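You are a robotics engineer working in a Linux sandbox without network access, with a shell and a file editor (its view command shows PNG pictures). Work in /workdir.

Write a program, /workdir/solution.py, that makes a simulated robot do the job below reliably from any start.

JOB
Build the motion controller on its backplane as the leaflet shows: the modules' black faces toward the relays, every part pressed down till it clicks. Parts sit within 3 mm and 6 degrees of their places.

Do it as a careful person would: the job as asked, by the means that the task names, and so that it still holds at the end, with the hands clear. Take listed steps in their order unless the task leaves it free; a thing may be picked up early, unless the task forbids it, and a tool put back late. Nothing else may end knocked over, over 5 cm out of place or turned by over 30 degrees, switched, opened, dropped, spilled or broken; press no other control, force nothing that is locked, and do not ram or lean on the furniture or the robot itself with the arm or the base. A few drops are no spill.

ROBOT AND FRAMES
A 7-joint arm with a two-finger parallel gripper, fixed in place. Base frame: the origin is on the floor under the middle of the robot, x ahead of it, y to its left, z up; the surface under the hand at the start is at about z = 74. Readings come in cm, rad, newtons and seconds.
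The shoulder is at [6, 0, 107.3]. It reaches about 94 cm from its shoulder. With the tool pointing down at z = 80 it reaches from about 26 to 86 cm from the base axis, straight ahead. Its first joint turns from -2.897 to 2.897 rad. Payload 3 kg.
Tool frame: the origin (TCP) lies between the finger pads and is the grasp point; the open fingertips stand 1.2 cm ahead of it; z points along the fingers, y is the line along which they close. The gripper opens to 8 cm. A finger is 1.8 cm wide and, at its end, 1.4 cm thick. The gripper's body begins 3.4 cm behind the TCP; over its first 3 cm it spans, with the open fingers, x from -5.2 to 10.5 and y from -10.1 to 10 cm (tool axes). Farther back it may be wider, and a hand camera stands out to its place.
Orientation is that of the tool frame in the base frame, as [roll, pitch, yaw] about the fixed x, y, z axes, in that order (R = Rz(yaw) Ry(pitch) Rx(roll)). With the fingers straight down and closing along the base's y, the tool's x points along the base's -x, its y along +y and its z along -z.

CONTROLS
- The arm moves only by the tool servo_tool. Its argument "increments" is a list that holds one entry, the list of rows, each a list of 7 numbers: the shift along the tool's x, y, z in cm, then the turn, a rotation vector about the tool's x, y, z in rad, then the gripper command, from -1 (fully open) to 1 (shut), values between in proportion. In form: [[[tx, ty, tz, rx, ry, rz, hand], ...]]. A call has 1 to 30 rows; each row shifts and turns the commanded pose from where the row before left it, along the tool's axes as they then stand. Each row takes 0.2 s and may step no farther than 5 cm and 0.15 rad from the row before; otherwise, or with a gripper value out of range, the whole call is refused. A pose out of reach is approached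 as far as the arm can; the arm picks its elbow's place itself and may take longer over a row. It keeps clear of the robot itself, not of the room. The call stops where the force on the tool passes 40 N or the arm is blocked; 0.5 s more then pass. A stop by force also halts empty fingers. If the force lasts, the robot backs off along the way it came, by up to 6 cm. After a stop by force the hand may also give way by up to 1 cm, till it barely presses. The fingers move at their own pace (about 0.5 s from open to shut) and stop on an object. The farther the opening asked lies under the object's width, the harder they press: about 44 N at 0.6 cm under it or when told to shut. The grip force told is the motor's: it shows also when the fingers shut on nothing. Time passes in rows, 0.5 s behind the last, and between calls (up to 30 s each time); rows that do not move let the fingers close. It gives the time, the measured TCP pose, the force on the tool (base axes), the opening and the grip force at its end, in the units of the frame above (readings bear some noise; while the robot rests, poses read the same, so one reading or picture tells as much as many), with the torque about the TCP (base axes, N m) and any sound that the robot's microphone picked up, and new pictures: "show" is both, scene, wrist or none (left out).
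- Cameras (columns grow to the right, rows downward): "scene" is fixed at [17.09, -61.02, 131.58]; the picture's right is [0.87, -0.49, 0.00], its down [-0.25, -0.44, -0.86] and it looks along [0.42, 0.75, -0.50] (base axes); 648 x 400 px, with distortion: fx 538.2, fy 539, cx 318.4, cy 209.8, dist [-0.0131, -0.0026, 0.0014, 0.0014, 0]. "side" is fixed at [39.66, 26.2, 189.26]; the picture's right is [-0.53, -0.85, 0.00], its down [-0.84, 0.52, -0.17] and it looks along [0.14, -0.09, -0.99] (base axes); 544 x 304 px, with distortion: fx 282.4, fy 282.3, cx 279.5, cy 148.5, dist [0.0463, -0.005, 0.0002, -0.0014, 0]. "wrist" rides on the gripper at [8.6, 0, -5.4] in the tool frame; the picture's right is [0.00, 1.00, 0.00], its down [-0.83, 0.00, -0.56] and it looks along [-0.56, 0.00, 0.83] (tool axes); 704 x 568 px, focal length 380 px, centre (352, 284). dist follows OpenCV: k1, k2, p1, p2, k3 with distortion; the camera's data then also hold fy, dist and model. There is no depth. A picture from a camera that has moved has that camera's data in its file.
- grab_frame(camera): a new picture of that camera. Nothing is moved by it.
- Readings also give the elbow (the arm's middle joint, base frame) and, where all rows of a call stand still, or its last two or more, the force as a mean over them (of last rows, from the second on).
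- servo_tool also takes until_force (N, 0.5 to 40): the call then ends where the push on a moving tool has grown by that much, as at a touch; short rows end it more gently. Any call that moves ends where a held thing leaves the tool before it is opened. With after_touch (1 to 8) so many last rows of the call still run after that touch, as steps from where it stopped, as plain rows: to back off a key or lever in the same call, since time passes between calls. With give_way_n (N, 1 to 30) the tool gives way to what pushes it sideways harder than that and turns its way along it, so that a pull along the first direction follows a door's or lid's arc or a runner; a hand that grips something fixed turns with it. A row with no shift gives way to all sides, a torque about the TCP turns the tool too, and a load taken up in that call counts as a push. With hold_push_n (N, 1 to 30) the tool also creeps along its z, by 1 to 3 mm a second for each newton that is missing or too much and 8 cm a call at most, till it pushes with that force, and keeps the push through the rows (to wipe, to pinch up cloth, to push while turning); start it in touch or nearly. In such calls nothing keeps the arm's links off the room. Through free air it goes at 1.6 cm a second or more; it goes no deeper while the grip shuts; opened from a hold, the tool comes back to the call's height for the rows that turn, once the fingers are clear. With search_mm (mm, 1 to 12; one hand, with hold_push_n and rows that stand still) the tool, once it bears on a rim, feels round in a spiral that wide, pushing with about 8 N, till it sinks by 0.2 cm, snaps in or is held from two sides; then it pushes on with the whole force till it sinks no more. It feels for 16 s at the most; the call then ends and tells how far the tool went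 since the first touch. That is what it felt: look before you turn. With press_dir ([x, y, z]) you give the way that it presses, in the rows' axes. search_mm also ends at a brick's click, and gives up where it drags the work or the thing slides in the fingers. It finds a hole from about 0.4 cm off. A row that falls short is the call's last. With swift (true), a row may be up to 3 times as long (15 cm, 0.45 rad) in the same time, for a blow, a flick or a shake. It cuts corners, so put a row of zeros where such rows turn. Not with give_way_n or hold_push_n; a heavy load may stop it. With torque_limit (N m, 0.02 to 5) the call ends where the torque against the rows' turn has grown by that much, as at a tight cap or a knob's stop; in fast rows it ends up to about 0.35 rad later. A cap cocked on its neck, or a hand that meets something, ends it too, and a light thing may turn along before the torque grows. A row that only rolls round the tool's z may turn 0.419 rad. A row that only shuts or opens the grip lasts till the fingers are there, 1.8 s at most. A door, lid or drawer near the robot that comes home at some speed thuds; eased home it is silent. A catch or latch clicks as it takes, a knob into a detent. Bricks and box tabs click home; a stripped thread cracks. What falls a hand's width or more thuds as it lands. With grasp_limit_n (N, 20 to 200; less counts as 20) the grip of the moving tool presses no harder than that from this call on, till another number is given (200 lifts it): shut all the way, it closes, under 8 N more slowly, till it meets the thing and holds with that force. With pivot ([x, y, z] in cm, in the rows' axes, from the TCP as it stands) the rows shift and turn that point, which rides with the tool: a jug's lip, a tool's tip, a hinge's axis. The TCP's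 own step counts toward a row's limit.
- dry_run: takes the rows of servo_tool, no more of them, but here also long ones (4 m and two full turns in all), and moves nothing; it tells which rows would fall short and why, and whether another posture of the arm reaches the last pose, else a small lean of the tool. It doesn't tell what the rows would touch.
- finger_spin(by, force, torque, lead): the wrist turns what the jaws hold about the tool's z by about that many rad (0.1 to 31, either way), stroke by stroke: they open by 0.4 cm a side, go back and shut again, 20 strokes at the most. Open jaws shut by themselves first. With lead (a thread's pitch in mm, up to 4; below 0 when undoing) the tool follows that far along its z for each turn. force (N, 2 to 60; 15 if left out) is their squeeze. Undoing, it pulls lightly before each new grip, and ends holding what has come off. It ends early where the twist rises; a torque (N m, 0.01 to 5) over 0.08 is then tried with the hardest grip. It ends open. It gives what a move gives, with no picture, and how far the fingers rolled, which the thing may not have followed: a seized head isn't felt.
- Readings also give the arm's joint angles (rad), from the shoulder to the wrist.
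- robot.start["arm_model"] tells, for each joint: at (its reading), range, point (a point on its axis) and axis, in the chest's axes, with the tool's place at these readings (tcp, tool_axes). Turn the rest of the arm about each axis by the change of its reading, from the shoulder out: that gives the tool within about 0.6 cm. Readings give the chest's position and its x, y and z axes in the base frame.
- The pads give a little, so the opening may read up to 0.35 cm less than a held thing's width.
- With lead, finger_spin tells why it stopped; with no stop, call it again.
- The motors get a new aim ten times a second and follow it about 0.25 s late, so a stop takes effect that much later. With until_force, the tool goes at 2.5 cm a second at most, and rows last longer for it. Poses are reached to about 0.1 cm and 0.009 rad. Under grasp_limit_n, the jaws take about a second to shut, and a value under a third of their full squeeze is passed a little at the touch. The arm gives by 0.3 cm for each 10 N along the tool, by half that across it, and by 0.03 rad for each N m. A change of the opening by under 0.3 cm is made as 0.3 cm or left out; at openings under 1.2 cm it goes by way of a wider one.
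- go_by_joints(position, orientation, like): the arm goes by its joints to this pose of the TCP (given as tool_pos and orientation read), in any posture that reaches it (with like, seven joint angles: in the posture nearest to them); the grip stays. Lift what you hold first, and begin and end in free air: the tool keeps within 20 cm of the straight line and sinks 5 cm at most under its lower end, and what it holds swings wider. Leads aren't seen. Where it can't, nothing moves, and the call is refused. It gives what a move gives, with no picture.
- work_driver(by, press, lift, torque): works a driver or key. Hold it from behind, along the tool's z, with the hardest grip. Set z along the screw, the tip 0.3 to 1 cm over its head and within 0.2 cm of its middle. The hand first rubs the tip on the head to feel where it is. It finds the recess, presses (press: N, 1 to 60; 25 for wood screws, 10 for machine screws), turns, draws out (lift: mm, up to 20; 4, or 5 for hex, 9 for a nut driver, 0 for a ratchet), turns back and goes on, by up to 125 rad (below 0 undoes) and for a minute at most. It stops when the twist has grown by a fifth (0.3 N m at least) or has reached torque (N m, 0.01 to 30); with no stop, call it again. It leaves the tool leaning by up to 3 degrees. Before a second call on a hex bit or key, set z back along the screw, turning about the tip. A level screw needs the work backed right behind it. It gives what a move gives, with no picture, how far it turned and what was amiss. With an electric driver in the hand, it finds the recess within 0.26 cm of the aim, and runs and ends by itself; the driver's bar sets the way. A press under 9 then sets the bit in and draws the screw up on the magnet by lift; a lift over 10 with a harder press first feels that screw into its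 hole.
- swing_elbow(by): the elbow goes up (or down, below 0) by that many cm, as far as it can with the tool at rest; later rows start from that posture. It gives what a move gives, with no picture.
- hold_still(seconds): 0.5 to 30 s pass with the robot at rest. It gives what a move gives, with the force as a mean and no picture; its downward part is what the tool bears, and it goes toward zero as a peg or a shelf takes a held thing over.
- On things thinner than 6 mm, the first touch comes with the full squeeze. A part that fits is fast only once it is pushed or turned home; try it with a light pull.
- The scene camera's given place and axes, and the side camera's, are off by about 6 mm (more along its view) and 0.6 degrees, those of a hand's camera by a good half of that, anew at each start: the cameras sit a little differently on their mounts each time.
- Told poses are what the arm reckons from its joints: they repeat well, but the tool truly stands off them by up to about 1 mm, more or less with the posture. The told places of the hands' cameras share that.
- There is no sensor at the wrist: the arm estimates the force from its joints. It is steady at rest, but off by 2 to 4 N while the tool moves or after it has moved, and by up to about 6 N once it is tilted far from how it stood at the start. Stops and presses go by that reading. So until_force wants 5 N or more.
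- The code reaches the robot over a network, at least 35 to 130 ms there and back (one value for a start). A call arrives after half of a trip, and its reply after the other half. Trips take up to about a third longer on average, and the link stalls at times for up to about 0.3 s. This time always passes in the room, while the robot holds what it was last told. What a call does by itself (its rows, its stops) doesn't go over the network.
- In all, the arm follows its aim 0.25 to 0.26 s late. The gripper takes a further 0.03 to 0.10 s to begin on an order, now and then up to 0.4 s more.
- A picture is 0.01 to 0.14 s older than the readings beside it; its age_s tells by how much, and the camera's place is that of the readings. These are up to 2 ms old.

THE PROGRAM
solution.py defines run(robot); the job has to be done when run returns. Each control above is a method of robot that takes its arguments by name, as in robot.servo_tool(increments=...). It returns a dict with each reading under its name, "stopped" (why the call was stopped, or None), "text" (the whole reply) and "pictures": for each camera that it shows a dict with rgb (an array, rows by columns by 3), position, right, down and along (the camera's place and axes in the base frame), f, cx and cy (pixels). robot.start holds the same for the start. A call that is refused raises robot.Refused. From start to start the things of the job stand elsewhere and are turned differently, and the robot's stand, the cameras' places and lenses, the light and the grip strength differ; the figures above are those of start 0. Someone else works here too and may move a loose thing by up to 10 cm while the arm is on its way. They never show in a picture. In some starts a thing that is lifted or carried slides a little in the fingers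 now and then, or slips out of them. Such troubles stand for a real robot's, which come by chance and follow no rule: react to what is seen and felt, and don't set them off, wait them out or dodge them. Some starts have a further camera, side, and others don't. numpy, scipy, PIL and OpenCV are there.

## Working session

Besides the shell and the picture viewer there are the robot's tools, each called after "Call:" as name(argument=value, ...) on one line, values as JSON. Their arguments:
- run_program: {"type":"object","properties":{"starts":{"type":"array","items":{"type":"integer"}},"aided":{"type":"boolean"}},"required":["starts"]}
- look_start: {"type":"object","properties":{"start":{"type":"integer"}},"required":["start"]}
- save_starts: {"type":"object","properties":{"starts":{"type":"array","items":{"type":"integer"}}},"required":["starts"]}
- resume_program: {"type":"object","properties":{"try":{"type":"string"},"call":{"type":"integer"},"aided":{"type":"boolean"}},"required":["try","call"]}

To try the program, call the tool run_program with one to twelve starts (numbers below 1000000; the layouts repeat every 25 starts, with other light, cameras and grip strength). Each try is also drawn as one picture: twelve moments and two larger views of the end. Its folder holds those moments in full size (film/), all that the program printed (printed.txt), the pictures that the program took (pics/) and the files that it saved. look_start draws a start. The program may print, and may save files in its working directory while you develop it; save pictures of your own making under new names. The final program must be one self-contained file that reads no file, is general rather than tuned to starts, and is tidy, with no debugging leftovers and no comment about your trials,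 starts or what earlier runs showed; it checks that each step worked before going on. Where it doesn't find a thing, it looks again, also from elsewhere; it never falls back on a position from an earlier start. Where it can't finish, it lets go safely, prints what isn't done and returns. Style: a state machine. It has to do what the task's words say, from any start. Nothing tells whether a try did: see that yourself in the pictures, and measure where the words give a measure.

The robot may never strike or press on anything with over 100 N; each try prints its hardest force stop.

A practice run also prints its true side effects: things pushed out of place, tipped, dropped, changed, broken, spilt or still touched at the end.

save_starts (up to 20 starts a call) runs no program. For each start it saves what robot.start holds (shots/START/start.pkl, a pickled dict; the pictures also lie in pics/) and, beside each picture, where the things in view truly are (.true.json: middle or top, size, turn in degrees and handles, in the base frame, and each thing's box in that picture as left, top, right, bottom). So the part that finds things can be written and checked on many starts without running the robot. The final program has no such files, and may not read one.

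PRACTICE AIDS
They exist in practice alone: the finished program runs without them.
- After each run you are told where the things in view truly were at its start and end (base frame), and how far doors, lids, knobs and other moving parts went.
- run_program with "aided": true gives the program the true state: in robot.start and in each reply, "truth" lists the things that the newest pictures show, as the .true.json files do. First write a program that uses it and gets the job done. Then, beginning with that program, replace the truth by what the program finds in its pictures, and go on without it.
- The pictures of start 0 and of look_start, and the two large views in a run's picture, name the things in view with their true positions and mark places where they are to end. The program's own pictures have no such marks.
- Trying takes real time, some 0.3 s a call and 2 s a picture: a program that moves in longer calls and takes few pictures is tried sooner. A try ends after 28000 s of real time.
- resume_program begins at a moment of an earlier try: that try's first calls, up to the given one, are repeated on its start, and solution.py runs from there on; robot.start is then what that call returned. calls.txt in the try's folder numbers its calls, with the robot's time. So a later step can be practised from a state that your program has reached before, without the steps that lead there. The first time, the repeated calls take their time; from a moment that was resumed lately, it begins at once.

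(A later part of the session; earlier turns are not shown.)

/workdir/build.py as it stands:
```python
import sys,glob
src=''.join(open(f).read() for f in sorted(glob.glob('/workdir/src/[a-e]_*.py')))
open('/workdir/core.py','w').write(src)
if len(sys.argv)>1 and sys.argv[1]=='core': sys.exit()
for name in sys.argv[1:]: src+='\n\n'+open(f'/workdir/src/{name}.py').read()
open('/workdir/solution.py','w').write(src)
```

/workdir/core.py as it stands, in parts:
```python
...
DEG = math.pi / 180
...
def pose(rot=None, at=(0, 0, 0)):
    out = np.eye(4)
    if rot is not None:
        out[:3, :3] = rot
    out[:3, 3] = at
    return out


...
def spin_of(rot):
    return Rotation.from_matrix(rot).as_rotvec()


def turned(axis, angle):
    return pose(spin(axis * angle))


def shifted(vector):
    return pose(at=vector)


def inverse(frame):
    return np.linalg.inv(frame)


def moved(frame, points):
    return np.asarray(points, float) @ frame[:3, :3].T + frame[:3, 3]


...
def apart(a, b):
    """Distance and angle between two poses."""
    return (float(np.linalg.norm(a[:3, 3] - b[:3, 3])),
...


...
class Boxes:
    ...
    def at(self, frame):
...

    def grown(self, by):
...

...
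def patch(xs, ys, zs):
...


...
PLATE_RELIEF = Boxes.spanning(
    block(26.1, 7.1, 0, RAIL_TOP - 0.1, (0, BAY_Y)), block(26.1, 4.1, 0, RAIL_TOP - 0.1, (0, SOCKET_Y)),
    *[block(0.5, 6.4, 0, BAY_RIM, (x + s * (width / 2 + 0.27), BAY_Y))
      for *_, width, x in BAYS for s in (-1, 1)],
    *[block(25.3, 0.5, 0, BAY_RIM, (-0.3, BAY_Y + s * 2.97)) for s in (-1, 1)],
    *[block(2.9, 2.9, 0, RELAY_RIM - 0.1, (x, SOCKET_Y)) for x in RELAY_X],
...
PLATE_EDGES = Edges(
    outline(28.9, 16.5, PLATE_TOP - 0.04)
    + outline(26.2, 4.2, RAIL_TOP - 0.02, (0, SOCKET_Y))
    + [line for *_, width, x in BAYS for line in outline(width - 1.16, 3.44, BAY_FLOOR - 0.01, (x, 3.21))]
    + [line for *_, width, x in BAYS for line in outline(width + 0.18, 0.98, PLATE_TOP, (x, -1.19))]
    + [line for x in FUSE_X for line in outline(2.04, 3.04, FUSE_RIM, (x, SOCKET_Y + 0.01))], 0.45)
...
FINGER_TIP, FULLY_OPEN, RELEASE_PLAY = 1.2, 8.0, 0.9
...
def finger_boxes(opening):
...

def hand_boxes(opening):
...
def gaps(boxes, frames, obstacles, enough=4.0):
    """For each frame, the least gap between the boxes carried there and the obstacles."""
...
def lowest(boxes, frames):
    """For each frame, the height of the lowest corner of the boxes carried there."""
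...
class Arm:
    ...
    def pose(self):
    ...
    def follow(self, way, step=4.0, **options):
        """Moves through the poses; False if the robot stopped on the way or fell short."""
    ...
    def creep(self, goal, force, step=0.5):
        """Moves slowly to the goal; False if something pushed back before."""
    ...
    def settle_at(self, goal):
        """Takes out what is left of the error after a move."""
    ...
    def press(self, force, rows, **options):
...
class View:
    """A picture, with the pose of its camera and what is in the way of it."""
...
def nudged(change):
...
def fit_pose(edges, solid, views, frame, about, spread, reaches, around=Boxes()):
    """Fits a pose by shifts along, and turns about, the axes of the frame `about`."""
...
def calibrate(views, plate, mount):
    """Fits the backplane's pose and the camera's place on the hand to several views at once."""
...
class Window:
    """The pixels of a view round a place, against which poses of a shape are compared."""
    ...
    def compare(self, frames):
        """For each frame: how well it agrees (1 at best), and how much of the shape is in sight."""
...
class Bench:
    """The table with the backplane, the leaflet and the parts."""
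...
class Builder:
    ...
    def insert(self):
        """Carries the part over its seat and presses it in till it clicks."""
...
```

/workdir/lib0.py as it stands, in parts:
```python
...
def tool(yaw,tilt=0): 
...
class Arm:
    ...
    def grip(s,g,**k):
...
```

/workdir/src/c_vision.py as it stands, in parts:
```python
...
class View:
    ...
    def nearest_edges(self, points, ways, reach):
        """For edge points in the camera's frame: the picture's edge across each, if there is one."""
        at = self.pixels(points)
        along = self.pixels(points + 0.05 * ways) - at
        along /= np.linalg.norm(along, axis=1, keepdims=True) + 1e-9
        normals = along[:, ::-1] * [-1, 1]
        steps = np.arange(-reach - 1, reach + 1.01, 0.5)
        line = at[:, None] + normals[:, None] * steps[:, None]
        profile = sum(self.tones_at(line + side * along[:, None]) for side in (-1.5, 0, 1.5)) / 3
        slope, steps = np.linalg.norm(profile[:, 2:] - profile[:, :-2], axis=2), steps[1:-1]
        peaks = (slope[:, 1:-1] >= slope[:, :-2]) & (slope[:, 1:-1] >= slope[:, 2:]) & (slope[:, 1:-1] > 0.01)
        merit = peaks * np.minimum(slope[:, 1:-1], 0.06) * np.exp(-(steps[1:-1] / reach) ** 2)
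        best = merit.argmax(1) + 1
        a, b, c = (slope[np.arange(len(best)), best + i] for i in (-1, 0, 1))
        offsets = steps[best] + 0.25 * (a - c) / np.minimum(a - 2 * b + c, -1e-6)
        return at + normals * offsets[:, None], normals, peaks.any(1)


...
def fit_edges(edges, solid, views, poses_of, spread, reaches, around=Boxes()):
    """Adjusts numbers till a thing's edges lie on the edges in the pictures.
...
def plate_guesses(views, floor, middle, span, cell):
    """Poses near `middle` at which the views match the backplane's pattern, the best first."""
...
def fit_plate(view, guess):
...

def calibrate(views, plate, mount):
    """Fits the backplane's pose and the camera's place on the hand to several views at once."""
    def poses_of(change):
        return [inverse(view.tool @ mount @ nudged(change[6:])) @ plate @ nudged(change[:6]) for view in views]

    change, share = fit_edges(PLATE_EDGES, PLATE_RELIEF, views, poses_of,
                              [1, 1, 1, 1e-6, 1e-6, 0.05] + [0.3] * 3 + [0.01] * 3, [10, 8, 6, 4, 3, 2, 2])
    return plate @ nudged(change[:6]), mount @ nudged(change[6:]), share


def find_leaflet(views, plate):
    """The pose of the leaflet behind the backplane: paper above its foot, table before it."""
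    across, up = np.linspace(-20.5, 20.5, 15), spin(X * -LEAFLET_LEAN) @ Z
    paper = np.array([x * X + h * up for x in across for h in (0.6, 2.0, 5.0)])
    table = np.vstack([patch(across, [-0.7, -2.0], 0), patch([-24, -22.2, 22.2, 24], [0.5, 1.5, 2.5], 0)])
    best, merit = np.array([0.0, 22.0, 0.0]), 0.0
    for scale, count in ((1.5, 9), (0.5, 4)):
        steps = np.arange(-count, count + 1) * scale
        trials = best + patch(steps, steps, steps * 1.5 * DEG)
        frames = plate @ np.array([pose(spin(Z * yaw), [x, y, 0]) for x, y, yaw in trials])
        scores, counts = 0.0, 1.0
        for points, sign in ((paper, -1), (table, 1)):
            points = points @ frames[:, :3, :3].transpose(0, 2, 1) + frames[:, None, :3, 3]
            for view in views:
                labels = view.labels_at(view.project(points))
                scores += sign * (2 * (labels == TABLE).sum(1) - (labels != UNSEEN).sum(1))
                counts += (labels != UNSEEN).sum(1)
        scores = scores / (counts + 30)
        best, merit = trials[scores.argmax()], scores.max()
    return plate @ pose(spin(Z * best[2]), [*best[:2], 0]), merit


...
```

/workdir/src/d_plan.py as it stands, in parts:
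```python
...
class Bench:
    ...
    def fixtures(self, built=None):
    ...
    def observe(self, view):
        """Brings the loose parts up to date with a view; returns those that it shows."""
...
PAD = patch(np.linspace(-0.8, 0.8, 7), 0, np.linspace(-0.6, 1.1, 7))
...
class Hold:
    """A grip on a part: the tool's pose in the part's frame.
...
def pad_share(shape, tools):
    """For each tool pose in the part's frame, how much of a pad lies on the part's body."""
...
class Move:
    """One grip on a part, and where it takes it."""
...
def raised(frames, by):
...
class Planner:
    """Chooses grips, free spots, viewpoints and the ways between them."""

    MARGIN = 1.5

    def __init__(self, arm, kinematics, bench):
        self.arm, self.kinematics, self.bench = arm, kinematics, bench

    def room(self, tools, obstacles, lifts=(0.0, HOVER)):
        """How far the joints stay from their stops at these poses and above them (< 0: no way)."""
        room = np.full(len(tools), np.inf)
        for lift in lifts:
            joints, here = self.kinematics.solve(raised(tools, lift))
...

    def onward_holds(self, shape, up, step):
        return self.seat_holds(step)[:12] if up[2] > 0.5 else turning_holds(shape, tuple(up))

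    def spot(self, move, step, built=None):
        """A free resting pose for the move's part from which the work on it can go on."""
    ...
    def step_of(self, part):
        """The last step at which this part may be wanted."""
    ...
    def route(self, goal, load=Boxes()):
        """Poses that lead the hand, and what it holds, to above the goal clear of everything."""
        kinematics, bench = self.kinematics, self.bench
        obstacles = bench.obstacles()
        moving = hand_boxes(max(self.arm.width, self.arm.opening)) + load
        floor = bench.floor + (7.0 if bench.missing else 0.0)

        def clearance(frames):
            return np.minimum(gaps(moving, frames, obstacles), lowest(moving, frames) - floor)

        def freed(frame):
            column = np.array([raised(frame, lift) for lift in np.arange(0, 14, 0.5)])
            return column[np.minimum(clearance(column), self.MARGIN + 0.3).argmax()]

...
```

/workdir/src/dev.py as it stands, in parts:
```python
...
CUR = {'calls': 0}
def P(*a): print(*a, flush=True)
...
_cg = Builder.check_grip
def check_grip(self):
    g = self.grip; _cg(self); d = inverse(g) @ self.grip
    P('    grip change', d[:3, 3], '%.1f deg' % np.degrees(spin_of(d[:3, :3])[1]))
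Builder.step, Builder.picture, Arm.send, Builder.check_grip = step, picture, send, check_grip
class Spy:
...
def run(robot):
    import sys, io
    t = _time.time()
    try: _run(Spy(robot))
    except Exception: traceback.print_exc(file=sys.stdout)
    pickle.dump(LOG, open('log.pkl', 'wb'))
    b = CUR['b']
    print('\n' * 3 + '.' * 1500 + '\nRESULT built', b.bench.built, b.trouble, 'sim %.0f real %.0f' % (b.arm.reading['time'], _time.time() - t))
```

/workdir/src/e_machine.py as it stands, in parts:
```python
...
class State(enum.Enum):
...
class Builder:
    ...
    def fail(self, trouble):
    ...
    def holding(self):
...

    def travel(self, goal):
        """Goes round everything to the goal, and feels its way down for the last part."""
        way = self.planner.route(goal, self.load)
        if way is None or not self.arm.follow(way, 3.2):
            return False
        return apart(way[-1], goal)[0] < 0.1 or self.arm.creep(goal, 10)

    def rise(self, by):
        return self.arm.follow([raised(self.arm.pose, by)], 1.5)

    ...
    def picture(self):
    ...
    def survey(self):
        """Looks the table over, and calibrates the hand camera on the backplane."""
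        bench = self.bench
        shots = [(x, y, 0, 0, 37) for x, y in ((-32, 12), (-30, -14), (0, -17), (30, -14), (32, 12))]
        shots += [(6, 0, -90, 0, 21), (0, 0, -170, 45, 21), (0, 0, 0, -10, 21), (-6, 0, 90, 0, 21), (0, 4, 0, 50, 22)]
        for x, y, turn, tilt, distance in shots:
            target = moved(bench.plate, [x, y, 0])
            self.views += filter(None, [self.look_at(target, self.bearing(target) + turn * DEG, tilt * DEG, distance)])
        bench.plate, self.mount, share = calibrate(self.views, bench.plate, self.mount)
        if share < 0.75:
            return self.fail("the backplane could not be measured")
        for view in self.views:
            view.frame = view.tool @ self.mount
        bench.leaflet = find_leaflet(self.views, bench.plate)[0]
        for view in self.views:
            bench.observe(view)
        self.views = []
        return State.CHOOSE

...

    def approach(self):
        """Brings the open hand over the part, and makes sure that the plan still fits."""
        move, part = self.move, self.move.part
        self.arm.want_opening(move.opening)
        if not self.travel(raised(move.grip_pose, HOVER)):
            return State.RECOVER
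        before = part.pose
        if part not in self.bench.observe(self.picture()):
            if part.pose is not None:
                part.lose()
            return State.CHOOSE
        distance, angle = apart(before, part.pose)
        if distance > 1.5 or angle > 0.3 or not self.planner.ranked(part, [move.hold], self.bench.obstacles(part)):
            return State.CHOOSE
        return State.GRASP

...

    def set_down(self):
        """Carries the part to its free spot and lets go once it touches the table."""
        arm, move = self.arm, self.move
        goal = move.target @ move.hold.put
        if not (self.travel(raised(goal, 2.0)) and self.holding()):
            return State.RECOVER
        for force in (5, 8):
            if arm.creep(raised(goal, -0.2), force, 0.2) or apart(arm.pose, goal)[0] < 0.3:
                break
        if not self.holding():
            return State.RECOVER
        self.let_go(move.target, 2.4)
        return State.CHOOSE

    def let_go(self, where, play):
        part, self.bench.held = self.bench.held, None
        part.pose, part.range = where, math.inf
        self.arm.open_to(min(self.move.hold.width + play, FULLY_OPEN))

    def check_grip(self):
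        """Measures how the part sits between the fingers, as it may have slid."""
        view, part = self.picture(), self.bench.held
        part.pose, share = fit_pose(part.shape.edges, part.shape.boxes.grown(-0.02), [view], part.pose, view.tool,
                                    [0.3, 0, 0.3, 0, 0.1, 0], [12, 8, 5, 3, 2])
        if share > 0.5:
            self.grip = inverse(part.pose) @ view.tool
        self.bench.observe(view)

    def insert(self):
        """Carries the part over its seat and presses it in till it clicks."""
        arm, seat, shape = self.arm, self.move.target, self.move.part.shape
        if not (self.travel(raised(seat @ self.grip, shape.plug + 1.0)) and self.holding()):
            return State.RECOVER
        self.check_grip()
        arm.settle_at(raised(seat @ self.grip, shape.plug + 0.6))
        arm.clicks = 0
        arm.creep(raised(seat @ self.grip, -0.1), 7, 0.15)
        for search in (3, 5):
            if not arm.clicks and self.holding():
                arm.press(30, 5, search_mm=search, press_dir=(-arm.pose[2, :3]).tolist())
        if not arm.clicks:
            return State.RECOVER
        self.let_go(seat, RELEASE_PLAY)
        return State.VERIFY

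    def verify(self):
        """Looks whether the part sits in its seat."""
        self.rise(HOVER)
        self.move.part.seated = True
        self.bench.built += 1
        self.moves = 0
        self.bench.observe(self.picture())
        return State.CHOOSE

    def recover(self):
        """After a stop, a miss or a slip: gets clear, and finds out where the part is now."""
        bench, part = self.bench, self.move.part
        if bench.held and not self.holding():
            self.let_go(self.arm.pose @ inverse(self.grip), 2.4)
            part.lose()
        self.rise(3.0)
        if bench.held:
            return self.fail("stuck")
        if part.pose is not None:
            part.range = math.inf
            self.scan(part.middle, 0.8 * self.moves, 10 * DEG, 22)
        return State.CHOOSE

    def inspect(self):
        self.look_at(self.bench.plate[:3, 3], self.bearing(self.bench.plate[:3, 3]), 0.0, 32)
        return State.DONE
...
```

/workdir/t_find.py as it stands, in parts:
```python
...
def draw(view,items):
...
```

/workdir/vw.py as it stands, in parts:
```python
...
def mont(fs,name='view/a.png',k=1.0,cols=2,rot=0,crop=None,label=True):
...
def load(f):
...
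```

View /workdir/view/a.png

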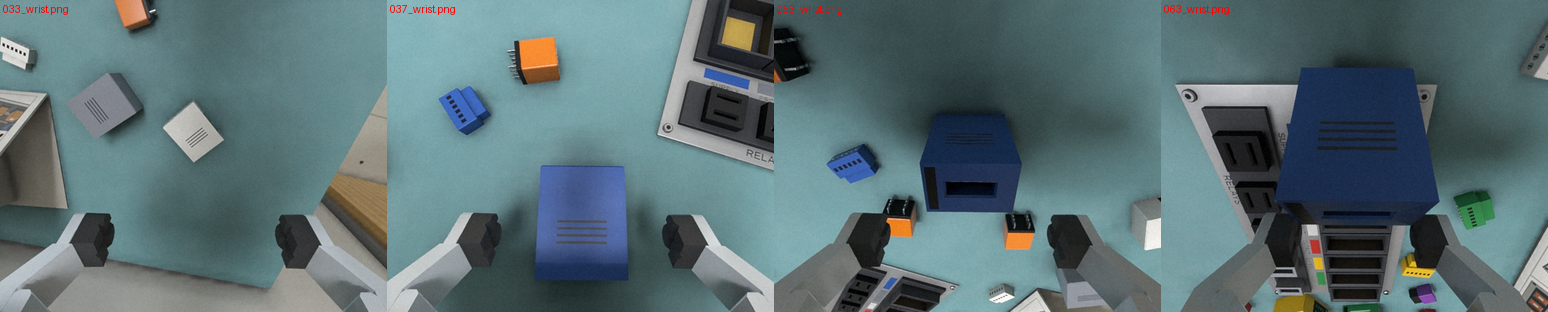

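View /workdir/runs/008_start7/film.png

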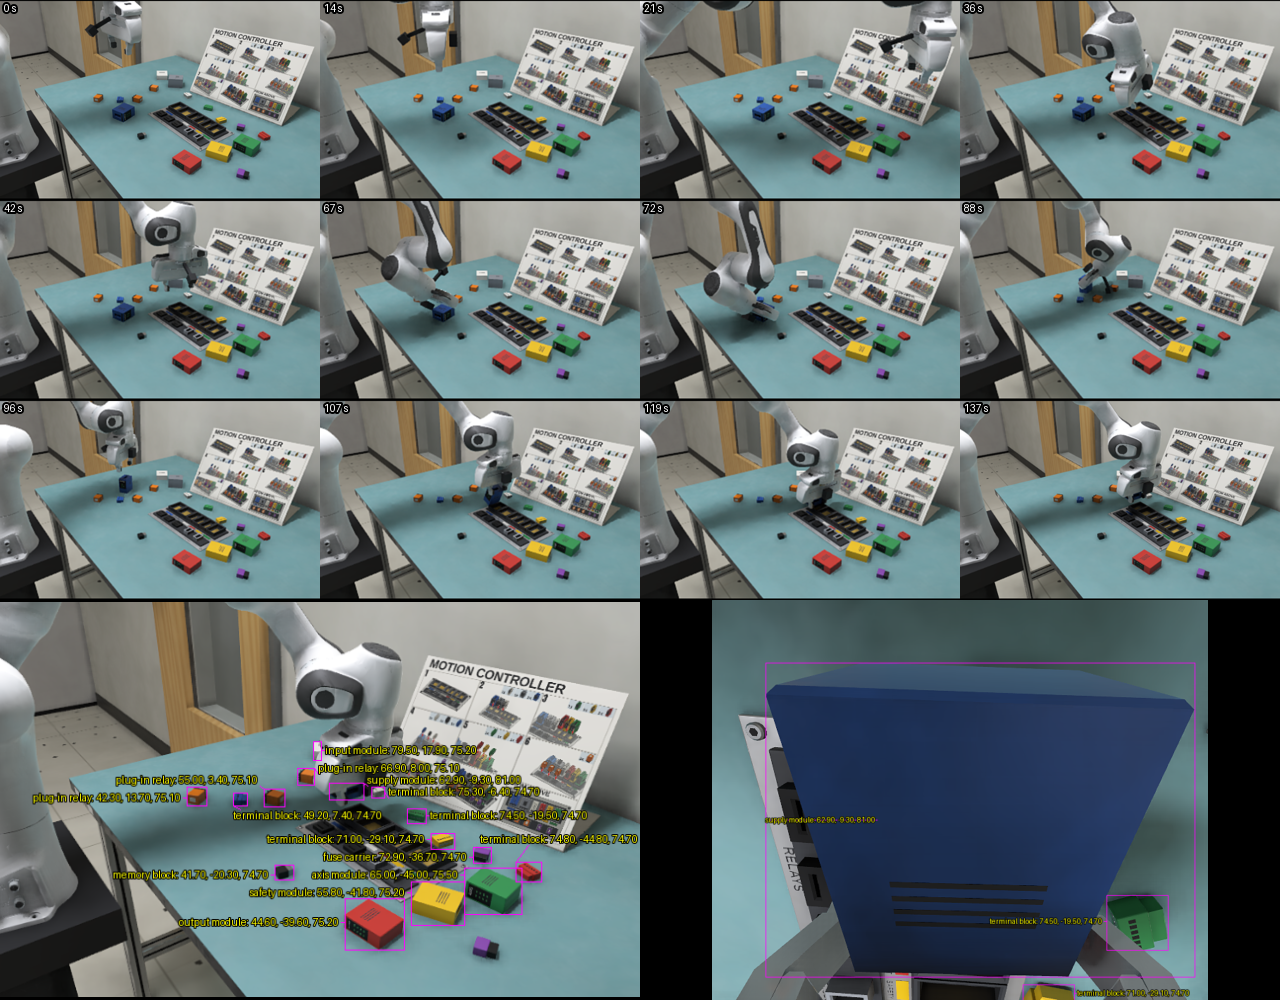

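```bash
cd /workdir; cat > rl.py <<'E'
"""replay helpers for dev logs"""
from t_find import *
from vw import load
import glob
np.set_printoptions(precision=2,suppress=True,linewidth=170)
def getlog(run):
    run=glob.glob(f'/workdir/runs/{run}*')[0]
    L=pickle.load(open(run+'/log.pkl','rb')); fs=sorted(glob.glob(run+'/pics/*_wrist.png'),key=lambda f:int(f.split('/')[-1].split('_')[0]))[-len(L):]
    for l,f in zip(L,fs): l['file']=f
    return L
def view(l,mount=None):
    T=l['tool']; return View(load(l['file']),T@(l['mount'] if mount is None else mount),l['tint'],T,finger_boxes(l['width']).grown(.25).at(T))
def bench(l):
    b=Bench(74); ps,b.plate,b.leaflet,b.built,b.bare=pickle.loads(l['snap'])
    for p,(a,r,v,s) in zip(b.parts,ps): p.pose,p.range,p.votes,p.seated=a,r,v,s
    if l['held'] is not None: b.held=b.parts[l['held']]; b.held.pose=l['tool']@inverse(l['grip'])
    return b
E
python3 - <<'E'
from rl import *
L=getlog('008_start7'); l=L[-1]; v=view(l); b=bench(l); p=b.held
print(l['truth'][0] if l['truth'] else None); print('believed',p.middle)
ch=patch(np.arange(-3,3.1,.3),np.arange(-3,3.1,.3),np.arange(-60,61,5)*DEG)
fr=np.array([v.tool@nudged(np.array([x,0,z,0,a,0]))@inverse(l['grip']) for x,z,a in ch])
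W=Window(v,p.shape,p.middle,np.zeros(v.labels.shape,bool))
sc=np.concatenate([W.compare(f)[0] for f in np.array_split(fr,30)])
for i in np.argsort(-sc)[:4]:
    f,sh=fit_pose(p.shape.edges,p.shape.boxes.grown(-.02),[v],fr[i],v.tool,[.3,0,.3,0,.1,0],[12,8,5,3,2]); d=inverse(v.tool)@f@l['grip']
    print(ch[i],sc[i].round(2),sh,d[:3,3],np.degrees(spin_of(d[:3,:3])),moved(f,p.shape.middle))
mont([draw(v,[(p.shape.boxes.at(f),(255,0,255)),(p.hull,(255,255,0))])],cols=1)
print(open('runs/008_start7/calls.txt').read()[-900:])
E
```

```text
{'name': 'supply module', 'centre': [63.7, -10.1, 79.0], 'size': [3.8, 5.4, 6.7], 'yaw': -90.0, 'tilt': 26, 'foot_top_z': [75.1, 82.8]}
believed [ 63.68 -13.11  80.43]
[1.8  0.3  0.44] 0.74 0.5384615384615384 [1.62 0.   0.42] [-0.   26.93  0.  ] [ 63.7  -10.65  80.2 ]
[1.8  0.6  0.44] 0.74 0.582089552238806 [1.87 0.   0.52] [-0.   24.78  0.  ] [ 63.7  -10.47  80.08]
[1.5  0.3  0.52] 0.74 0.5230769230769231 [ 1.52 -0.    0.39] [ 0.   29.37 -0.  ] [ 63.69 -10.68  80.28]
[1.8  0.3  0.35] 0.74 0.42028985507246375 [ 1.97 -0.    0.16] [ 0.   18.29  0.  ] [ 63.7  -10.57  80.36]
tool
14 25.0 s grab_frame
15 28.4 s servo_tool
16 29.1 s servo_tool
17 29.2 s grab_frame
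18 35.7 s servo_tool
19 38.7 s servo_tool
20 38.7 s grab_frame
21 42.4 s servo_tool
22 42.5 s grab_frame
23 46.1 s servo_tool
24 46.1 s grab_frame
25 58.7 s servo_tool
26 58.8 s grab_frame
27 66.8 s servo_tool
28 67.6 s servo_tool
29 67.7 s grab_frame
30 68.7 s servo_tool
31 71.3 s servo_tool
32 72.1 s servo_tool
33 72.9 s servo_tool
34 74.4 s servo_tool
35 80.8 s servo_tool
36 84.6 s servo_tool
37 87.7 s servo_tool
38 88.7 s servo_tool
39 95.5 s servo_tool
40 96.7 s servo_tool
41 96.8 s grab_frame
42 98.2 s servo_tool
43 101.0 s servo_tool
44 101.7 s servo_tool
45 102.5 s servo_tool
46 104.1 s servo_tool
47 107.5 s servo_tool
48 108.6 s servo_tool
49 108.7 s grab_frame
50 109.8 s servo_tool
51 110.7 s servo_tool
52 112.2 s servo_tool
53 118.7 s servo_tool
54 135.7 s servo_tool
55 136.6 s servo_tool
```

```bash
cd /workdir; python3 - <<'E'
from rl import *
for run in ('008_start5','008_start7','007'):
    L=[l for l in getlog(run) if l['state'] in('SURVEY','FIND_PLATE')]; V=[view(l) for l in L]; P=bench(L[-1]).plate; M=L[0]['mount']
    print(run,P[:3,3],M[:3,3])
    p,m,s=calibrate(V,P,M); print(' once',p[:3,3],m[:3,3],spin_of((inverse(M)@m)[:3,:3])*1000,s)
    p,m,s=calibrate(V,p,m); print(' twice',p[:3,3],m[:3,3],spin_of((inverse(M)@m)[:3,:3])*1000,s)
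    p,m,s=calibrate(V[:6],P,M); print(' far',p[:3,3],m[:3,3],s)
    p,m,s=calibrate(V,p,m); print(' then',p[:3,3],m[:3,3],spin_of((inverse(M)@m)[:3,:3])*1000,s)
    for v in V: v.frame=v.tool@m
    for v in V:
        f,sh=fit_pose(PLATE_EDGES,PLATE_RELIEF,[v],p,p,[2,2,1,0,0,.1],[6,4,3,2]); print('   %.2f'%sh,(f-p)[:3,3],end='')
    print()
E
```

```text
008_start5 [56.14 -7.53 74.15] [ 8.54  0.03 -5.33]
 once [56.02 -7.47 74.17] [ 8.79  0.54 -5.58] [ -1.05 -11.49  -0.32] 0.6844042838018741
 twice [56.02 -7.46 74.17] [ 8.79  0.55 -5.57] [ -1.09 -11.58  -0.37] 0.6887550200803213
 far [55.49 -7.91 74.44] [ 9.07  0.03 -5.68] 0.9685737308622079
 then [55.54 -8.   74.07] [ 9.06 -0.1  -5.32] [  0.32 -10.55   7.46] 0.9572192513368984
   0.98 [-0.01  0.02  0.07]   1.00 [-0.05  0.15  0.27]   1.00 [-0.25  0.12  0.28]   0.94 [-0.08 -0.02  0.  ]   0.96 [-0.06 -0.02  0.06]   1.00 [ 0.05 -0.05 -0.01]   0.95 [ 0.    0.01 -0.01]   0.99 [-0.01 -0.01  0.01]   0.92 [-0.02 -0.03  0.03]   1.00 [ 0.01 -0.01  0.04]   0.96 [0.01 0.03 0.03]
008_start7 [ 60.12 -22.85  73.95] [ 8.67 -0.16 -5.32]
 once [ 60.41 -22.92  73.96] [ 8.39 -0.03 -5.29] [-0.36 -0.48 -7.92] 0.8560218355510065
 twice [ 60.49 -22.93  74.  ] [ 8.35 -0.11 -5.38] [-0.44  1.64 -8.02] 0.9696556426866689
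 far [ 60.44 -22.86  73.91] [ 8.39 -0.   -5.28] 0.983883964544722
 then [ 60.49 -22.93  74.  ] [ 8.35 -0.11 -5.38] [-0.45  1.64 -8.02] 0.9696556426866689
   0.99 [-0.03 -0.01  0.03]   0.99 [ 0.03  0.06 -0.02]   0.98 [-0.12  0.09  0.09]   0.98 [-0.03  0.01  0.04]   1.00 [-0.05 -0.01  0.03]   1.00 [ 0. -0. -0.]   0.92 [ 0.02 -0.01 -0.01]   0.99 [-0.    0.   -0.01]   0.94 [-0.01 -0.01  0.01]   1.00 [-0.    0.01  0.01]   0.96 [0.01 0.01 0.03]
007 [60.38 16.54 73.82] [ 8.77 -0.05 -5.29]
 once [60.5  16.83 73.99] [ 8.74 -0.06 -5.38] [-3.68  5.09 -0.76] 0.9614325068870524
 twice [60.5  16.83 73.99] [ 8.74 -0.06 -5.38] [-3.68  5.09 -0.75] 0.9614325068870524
 far [60.54 16.53 73.96] [ 8.71 -0.33 -5.31] 0.9705400981996727
 then [60.5  16.83 73.99] [ 8.74 -0.06 -5.38] [-3.68  5.1  -0.76] 0.9610881542699724
   0.98 [-0.02 -0.03  0.01]   1.00 [-0.04  0.03  0.14]   0.99 [-0.17 -0.01  0.19]   0.97 [-0.02  0.06  0.03]   0.98 [0.03 0.04 0.03]   1.00 [-0.01 -0.04  0.  ]   0.96 [ 0.01  0.   -0.  ]   0.98 [-0.    0.01 -0.03]   0.92 [ 0.02 -0.01  0.01]   0.94 [-0.01 -0.   -0.02]   0.94 [-0.02  0.02 -0.02]
```

```bash
cd /workdir; python3 - <<'E'
s=open('src/c_vision.py').read()
old=s[s.index("def calibrate("):s.index("def find_leaflet")]
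new='''def calibrate(views, plate, mount):
    """Fits the backplane's pose and the camera's place on the hand, taking in the nearer views last."""
    views = sorted(views, key=lambda view: -np.linalg.norm(view.eye - plate[:3, 3]))
    share = 0.0
    for count in (*range(min(5, len(views)), len(views) + 1, 2), len(views)):
        def poses_of(change):
            return [inverse(view.tool @ mount @ nudged(change[6:])) @ plate @ nudged(change[:6])
                    for view in views[:count]]

        change, share = fit_edges(PLATE_EDGES, PLATE_RELIEF, views[:count], poses_of,
                                  [1, 1, 1, 1e-6, 1e-6, 0.05] + [0.2] * 3 + [0.007] * 3, [12, 8, 5, 3, 2])
        plate, mount = plate @ nudged(change[:6]), mount @ nudged(change[6:])
    return plate, mount, share


'''
s=s.replace(old,new)
open('src/c_vision.py','w').write(s)
E
python3 build.py core; cat > /tmp/c.py <<'E'
import sys; sys.path.insert(0,'/workdir')
from rl import *
rng=np.random.default_rng(0)
for run in ('008_start5','008_start7','007'):
    L=[l for l in getlog(run) if l['state'] in('SURVEY','FIND_PLATE')]; V=[view(l) for l in L]; P=bench(L[-1]).plate; M=L[0]['mount']
    t=time.time(); p,m,s=calibrate(V,P,M); print(run,p[:3,3],m[:3,3],s,time.time()-t)
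    out=[]
    for k in range(12):
        M1=m@nudged(np.r_[rng.normal(0,.4,3),rng.normal(0,.008,3)]); v=V[0]; v.frame=v.tool@M1
        P1=fit_plate(v,plate_guesses([v],74,p[:3,3],9,.4)[0][1])[0]
        p2,m2,s2=calibrate(V,P1,M1); out.append('%.2f/%.2f'%(s2,apart(m,m2)[0]))
    print(out)
E
python3 /tmp/c.py; sed -i 's/np.minimum(slope\[:, 1:-1\], 0.06)/np.minimum(slope[:, 1:-1], 0.015 * reach + 0.02)/' src/c_vision.py; python3 build.py core; python3 /tmp/c.py
```

```text
008_start5 [55.54 -8.   74.07] [ 9.06 -0.1  -5.32] 0.9558823529411765 0.7244720458984375
['0.96/0.00', '0.96/0.00', '0.96/0.00', '0.96/0.00', '0.96/0.00', '0.96/0.00', '0.96/0.00', '0.67/1.68', '0.67/1.07', '0.96/0.00', '0.96/0.00', '0.55/2.22']
008_start7 [ 60.49 -22.93  74.  ] [ 8.35 -0.11 -5.38] 0.971019434026594 0.7276439666748047
['0.97/0.00', '0.97/0.00', '0.97/0.00', '0.97/0.00', '0.97/0.00', '0.97/0.00', '0.97/0.00', '0.97/0.00', '0.97/0.00', '0.97/0.00', '0.97/0.00', '0.97/0.00']
007 [60.5  16.83 73.99] [ 8.74 -0.06 -5.38] 0.9597107438016529 0.7157835960388184
['0.96/0.00', '0.96/0.00', '0.96/0.00', '0.96/0.00', '0.96/0.00', '0.96/0.00', '0.96/0.00', '0.96/0.00', '0.96/0.00', '0.96/0.00', '0.96/0.00', '0.96/0.00']
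008_start5 [55.54 -8.   74.07] [ 9.06 -0.1  -5.32] 0.9578736208625878 0.7173426151275635
['0.96/0.00', '0.96/0.00', '0.96/0.00', '0.96/0.00', '0.96/0.00', '0.96/0.00', '0.96/0.00', '0.67/1.66', '0.96/0.00', '0.96/0.00', '0.96/0.00', '0.47/2.23']
008_start7 [ 60.49 -22.93  74.  ] [ 8.35 -0.11 -5.38] 0.9720422775315377 0.7068793773651123
['0.97/0.00', '0.97/0.00', '0.97/0.00', '0.97/0.00', '0.97/0.00', '0.97/0.00', '0.97/0.00', '0.97/0.00', '0.97/0.00', '0.97/0.00', '0.97/0.00', '0.97/0.00']
007 [60.5  16.83 73.99] [ 8.74 -0.06 -5.38] 0.9610881542699724 0.6831724643707275
['0.96/0.00', '0.96/0.00', '0.96/0.00', '0.96/0.00', '0.96/0.00', '0.96/0.00', '0.96/0.00', '0.96/0.00', '0.96/0.00', '0.96/0.00', '0.96/0.00', '0.96/0.00']
```

```bash
cd /workdir; python3 - <<'E'
s=open('src/e_machine.py').read()
def rep(a,b,new):
    global s
    i=s.index(a); j=s.index(b,i); s=s[:i]+new+s[j:]
rep('    def travel(self, goal):','    def rise(','''    def fly(self, goal):
        """Goes round everything to the goal, or to as little above it as is clear."""
        way = self.planner.route(goal, self.load)
        return way is not None and self.arm.follow(way, 3.2)

    def travel(self, goal):
        """Flies to the goal, and feels its way down for the last part."""
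        return self.fly(goal) and (apart(self.arm.pose, goal)[0] < 0.5 or self.arm.creep(goal, 9))

''')
rep('        bench.plate, self.mount, share = calibrate(','        for view in self.views:\n            view.frame','''        for offset in 0.6 * np.array([0 * X, X, -X, Y, -Y]):
            plate, mount, share = calibrate(self.views, shifted(self.views[0].tool[:3, :3] @ offset) @ bench.plate,
                                            shifted(offset) @ self.mount)
            if share > 0.85:
                break
        else:
            return self.fail("the backplane could not be measured")
        bench.plate, self.mount = plate, mount
''')
rep('    def set_down(self):','    def let_go(','''    def set_down(self):
        """Carries the part to its free spot and lets go once it touches the table."""
        arm, move = self.arm, self.move
        goal = move.target @ self.grip @ turned(Y, move.hold.ease)
        if not (self.fly(goal) and self.holding()):
            return State.RECOVER
        spare = lowest(hand_boxes(arm.width), goal) - self.bench.floor
        for force in (5, 8):
            if arm.creep(raised(goal, -np.clip(spare, 0.2, 1.0)), force, 0.3) or arm.pose[2, 3] < goal[2, 3] + 0.3:
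                break
        if not self.holding():
            return State.RECOVER
        self.let_go(move.target, 2.4)
        return State.CHOOSE

''')
rep('    def check_grip(self):','    def verify(','''    def check_grip(self):
        """Measures how the part sits between the fingers, as it may have slid; False if it can't."""
        view, part = self.picture(), self.bench.held
        frame, share = fit_held(view, part.shape, part.pose)
        if share > 0.6:
            part.pose, self.grip = frame, inverse(frame) @ view.tool
        self.bench.observe(view)
        return share > 0.6

    def insert(self):
        """Carries the part over its seat and presses it in till it clicks."""
        arm, seat, shape = self.arm, self.move.target, self.move.part.shape
        if not (self.fly(seat @ self.grip) and self.holding()):
            return State.RECOVER
        if not arm.creep(raised(seat @ self.grip, shape.plug + 1.0), 7):
            self.rise(1.0)
        if not (self.holding() and self.check_grip() and self.planner.can_seat(shape, self.grip, seat)):
            return State.RECOVER
        arm.follow([raised(seat @ self.grip, shape.plug + 0.9)], 0.7)
        arm.settle_at(raised(seat @ self.grip, shape.plug + 0.5))
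        arm.clicks = 0
        arm.creep(raised(seat @ self.grip, -0.1), 7, 0.15)
        for search in (3, 5):
            if not arm.clicks and self.holding():
                arm.press(30, 5, search_mm=search, press_dir=(-arm.pose[2, :3]).tolist())
        if not arm.clicks:
            return State.RECOVER
        self.let_go(seat, RELEASE_PLAY)
        return State.VERIFY

''')
rep('        if bench.held:\n            return self.fail("stuck")','        if part.pose is not None:','''        if bench.held:
            part.pose = self.arm.pose @ inverse(self.grip)
            self.moves += 1
            self.move = Move(part, Hold(self.grip, self.move.hold.width, 0.0, self.move.hold.up), self.move.opening)
            self.move.target = self.planner.spot(self.move, self.planner.step_of(part))
            if self.move.target is None or self.moves > self.MOST_MOVES:
                return self.fail(f"found no place for the {part.shape.name}")
            return State.SET_DOWN
''')
s=s.replace("    def approach(self):","    def approach(self):")
open('src/e_machine.py','w').write(s)

s=open('src/d_plan.py').read()
rep('        moving = hand_boxes(max(','        def freed(','''        hand = hand_boxes(max(self.arm.width, self.arm.opening))
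        floor = bench.floor + (7.0 if bench.missing else 0.0)

        def clearance(frames):
            carried = [(hand, frames)] + ([(load, frames), (load, raised(frames, -self.SAG))] if len(load) else [])
            return np.min([np.minimum(gaps(boxes, at, obstacles), lowest(boxes, at) - floor)
                           for boxes, at in carried], axis=0)

''')
s=s.replace("    MARGIN = 1.5\n","    MARGIN, SAG = 1.5, 1.8\n")
s=s.replace('''    def onward_holds(''','''    def can_seat(self, shape, grip, seat):
        """Whether a grip, as it has come to be, still serves to press the part in."""
        tool, obstacles = (seat @ grip)[None], self.bench.fixtures()
        return (pad_share(shape, grip[None])[0] > 0.35 and -grip[2, 2] > math.cos(15 * DEG)
                and abs(moved(grip, PAD.mean(0))[1 - shape.across]) < 0.3 * shape.size[1 - shape.across]
                and gaps(hand_boxes(self.arm.width + RELEASE_PLAY), tool, obstacles)[0] > 0.1
                and self.room(tool, obstacles)[0] > 0.02)

    def onward_holds(''')
s=s.replace("column = np.array([raised(frame, lift) for lift in np.arange(0, 14, 0.5)])","column = np.array([raised(frame, lift) for lift in np.arange(0, 18, 0.5)])")
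open('src/d_plan.py','w').write(s)

s=open('src/c_vision.py').read()
s+='''

def fit_held(view, shape, frame):
    """The pose of a part between the fingers, where it may have slid and turned; and how well it fits."""
    def fitted(x, z, angle):
        start = view.tool @ nudged(np.array([x, 0, z, 0, angle, 0])) @ inverse(view.tool) @ frame
        return fit_pose(shape.edges, shape.boxes.grown(-0.02), [view], start, view.tool,
                        [0.4, 0, 0.4, 0, 0.15, 0], [12, 8, 5, 3, 2])

    best = fitted(0, 0, 0)
    if best[1] < 0.8:
        slides = patch([-0.5, 0, 0.5], [0, 0.5, 1.0, 1.5], np.array([-10, 0, 10]) * DEG)
        other = max((fitted(*slide) for slide in slides), key=lambda fit: fit[1])
        best = other if other[1] > best[1] + 0.05 else best
    return best
'''
open('src/c_vision.py','w').write(s)
s=open('src/dev.py').read()
s=s.replace("""    g = self.grip; _cg(self); d = inverse(g) @ self.grip
    P('    grip change', d[:3, 3], '%.1f deg' % np.degrees(spin_of(d[:3, :3])[1]))
""","""    g = self.grip; ok = _cg(self); d = inverse(self.grip) @ g; part = self.bench.held
    tr = [t for t in CUR.get('truth') or [] if np.allclose(t['size'], part.shape.size, atol=.11)]
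    tr = min(tr, key=lambda t: np.linalg.norm(t['centre'] - part.middle), default=None)
    P('    grip change', ok, 'share %.2f' % CUR['share'], d[:3, 3], '%.1f deg' % np.degrees(spin_of(d[:3, :3])[1]), tr and ('true-est', tr['centre'] - part.middle, tr.get('tilt')))
    return ok
_fh = fit_held
def fit_held(*a):
    out = _fh(*a); CUR['share'] = out[1]; return out
""")
s=s.replace("'.' * 1500","'.' * 1")
open('src/dev.py','w').write(s)
E
python3 build.py dev; python3 -c "import solution"
```

```text
(no output)
```

Call:
run_program(starts=[7], aided=true)

```text
start 7: the program ran to its end; ended at 1183 s after 575 calls; force stops 0; side effects: none; picture: runs/009_start7/film.png
truly, at the start (base frame, cm): supply module middle [43.9, -4.5, 75.9], turned 18.0 degrees; processor module middle [78.6, 6.0, 76.2], turned 136.0 degrees; input module middle [79.5, 17.9, 75.2], turned -127.0 degrees; output module middle [44.6, -39.6, 75.2], turned -82.0 degrees; safety module middle [55.8, -41.8, 75.2], turned 115.0 degrees; axis module middle [65.0, -45.0, 75.5], turned -80.0 degrees; terminal block middle [49.2, 7.4, 74.7], turned -36.0 degrees; memory block middle [41.7, -20.3, 74.7], turned -10.0 degrees; terminal block middle [75.3, -6.4, 74.7], turned -11.0 degrees; terminal block middle [74.8, -44.8, 74.7], turned 172.0 degrees; terminal block middle [71.0, -29.1, 74.7], turned 79.0 degrees; terminal block middle [74.5, -19.5, 74.7], turned 28.0 degrees; plug-in relay middle [42.3, 13.7, 75.1], turned -145.0 degrees; plug-in relay middle [55.0, 3.4, 75.1], turned -64.0 degrees; plug-in relay middle [66.9, 8.0, 75.1], turned -59.0 degrees; fuse carrier middle [72.9, -36.7, 74.7], turned -153.0 degrees
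truly, at the end (base frame, cm): supply module middle [63.7, -13.2, 78.2], turned -90.0 degrees; processor module middle [63.7, -18.3, 78.2], turned -90.0 degrees; input module middle [63.7, -22.7, 78.2], turned -90.0 degrees; output module middle [63.7, -26.1, 78.2], turned -90.0 degrees; safety module middle [63.7, -29.5, 78.2], turned -90.0 degrees; axis module middle [63.7, -33.2, 78.2], turned -90.0 degrees; terminal block middle [63.7, -13.2, 82.0], turned 90.0 degrees; memory block middle [63.7, -18.3, 82.0], turned -91.0 degrees; terminal block middle [63.7, -22.7, 82.0], turned -90.0 degrees; terminal block middle [63.7, -26.1, 82.0], turned -90.0 degrees; terminal block middle [71.1, -32.4, 74.7], turned 78.0 degrees; terminal block middle [74.5, -19.5, 74.7], turned 28.0 degrees; plug-in relay middle [42.3, 13.7, 75.1], turned -145.0 degrees; plug-in relay middle [55.0, 3.4, 75.1], turned -64.0 degrees; plug-in relay middle [66.9, 8.0, 75.1], turned -59.0 degrees; fuse carrier middle [72.9, -36.7, 74.7], turned -153.0 degrees
 much as was asked; the commanded pose now lies on the r
[10] t=1113 c=542 GRASP -> RECOVER (0.0s)
    pic 98 RECOVER
[10] t=1121 c=546 RECOVER -> CHOOSE (0.4s)
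[10] t=1121 c=546 CHOOSE -> APPROACH (0.4s)
  MOVE yellow terminal block shift [ 71.04 -31.53  74.7 ] [1. 0. 0.] tilt 15 skew 0 open 2.8 merit 0.39 -> [ 51.8  -42.47  74.7 ]
    pic 99 APPROACH
[10] t=1130 c=549 APPROACH -> GRASP (0.2s)
    c551 {'until_force': 9} [71.11, -31.92, 76.4] F [-1.4, 0.3, 2.2] w 2.79   stopped in row 10: the force on the tool changed by as much as was asked; the commanded pose now lies on the r
[10] t=1133 c=551 GRASP -> RECOVER (0.0s)
    pic 100 RECOVER
[10] t=1141 c=554 RECOVER -> CHOOSE (0.3s)
[10] t=1141 c=554 CHOOSE -> APPROACH (0.4s)
  MOVE yellow terminal block shift [ 71.09 -31.75  74.7 ] [1. 0. 0.] tilt 15 skew 0 open 2.8 merit 0.39 -> [ 53.8  -42.47  74.7 ]
    pic 101 APPROACH
[10] t=1148 c=556 APPROACH -> GRASP (0.2s)
    c558 {'until_force': 9} [71.13, -32.2, 76.41] F [1.4, 1.5, 2.5] w 2.82   stopped in row 10: the force on the tool changed by as much as was asked; the commanded pose now lies on the r
[10] t=1152 c=558 GRASP -> RECOVER (0.0s)
    pic 102 RECOVER
[10] t=1158 c=561 RECOVER -> CHOOSE (0.3s)
[10] t=1158 c=561 CHOOSE -> APPROACH (0.4s)
  MOVE yellow terminal block shift [ 71.11 -31.9   74.7 ] [1. 0. 0.] tilt 15 skew 0 open 2.8 merit 0.39 -> [ 53.8  -42.47  74.7 ]
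    pic 103 APPROACH
[10] t=1164 c=563 APPROACH -> GRASP (0.2s)
    c565 {'until_force': 9} [71.22, -32.26, 76.4] F [-0.1, -0.2, 1.0] w 2.82   stopped in row 11: the force on the tool changed by as much as was asked; the commanded pose now lies on the r
[10] t=1168 c=565 GRASP -> RECOVER (0.0s)
    pic 104 RECOVER
[10] t=1172 c=568 RECOVER -> CHOOSE (0.3s)
[10] t=1172 c=568 CHOOSE -> APPROACH (0.4s)
  MOVE yellow terminal block shift [ 71.11 -32.06  74.7 ] [1. 0. 0.] tilt 15 skew 0 open 2.8 merit 0.39 -> [ 53.8  -42.47  74.7 ]
    pic 105 APPROACH
[10] t=1175 c=570 APPROACH -> GRASP (0.2s)
    c572 {'until_force': 9} [71.2, -32.53, 76.39] F [0.3, 0.2, 2.0] w 2.75   stopped in row 10: the force on the tool changed by as much as was asked; the commanded pose now lies on the r
[10] t=1179 c=572 GRASP -> RECOVER (0.0s)
    pic 106 RECOVER
[10] t=1182 c=575 RECOVER -> CHOOSE (0.3s)
[10] t=1182 c=575 CHOOSE -> GIVE_UP (0.0s)
Not done: the yellow terminal block did not go in
[10] t=1182 c=575 GIVE_UP -> DONE (0.0s)



.
RESULT built 10 the yellow terminal block did not go in sim 1182 real 504
```

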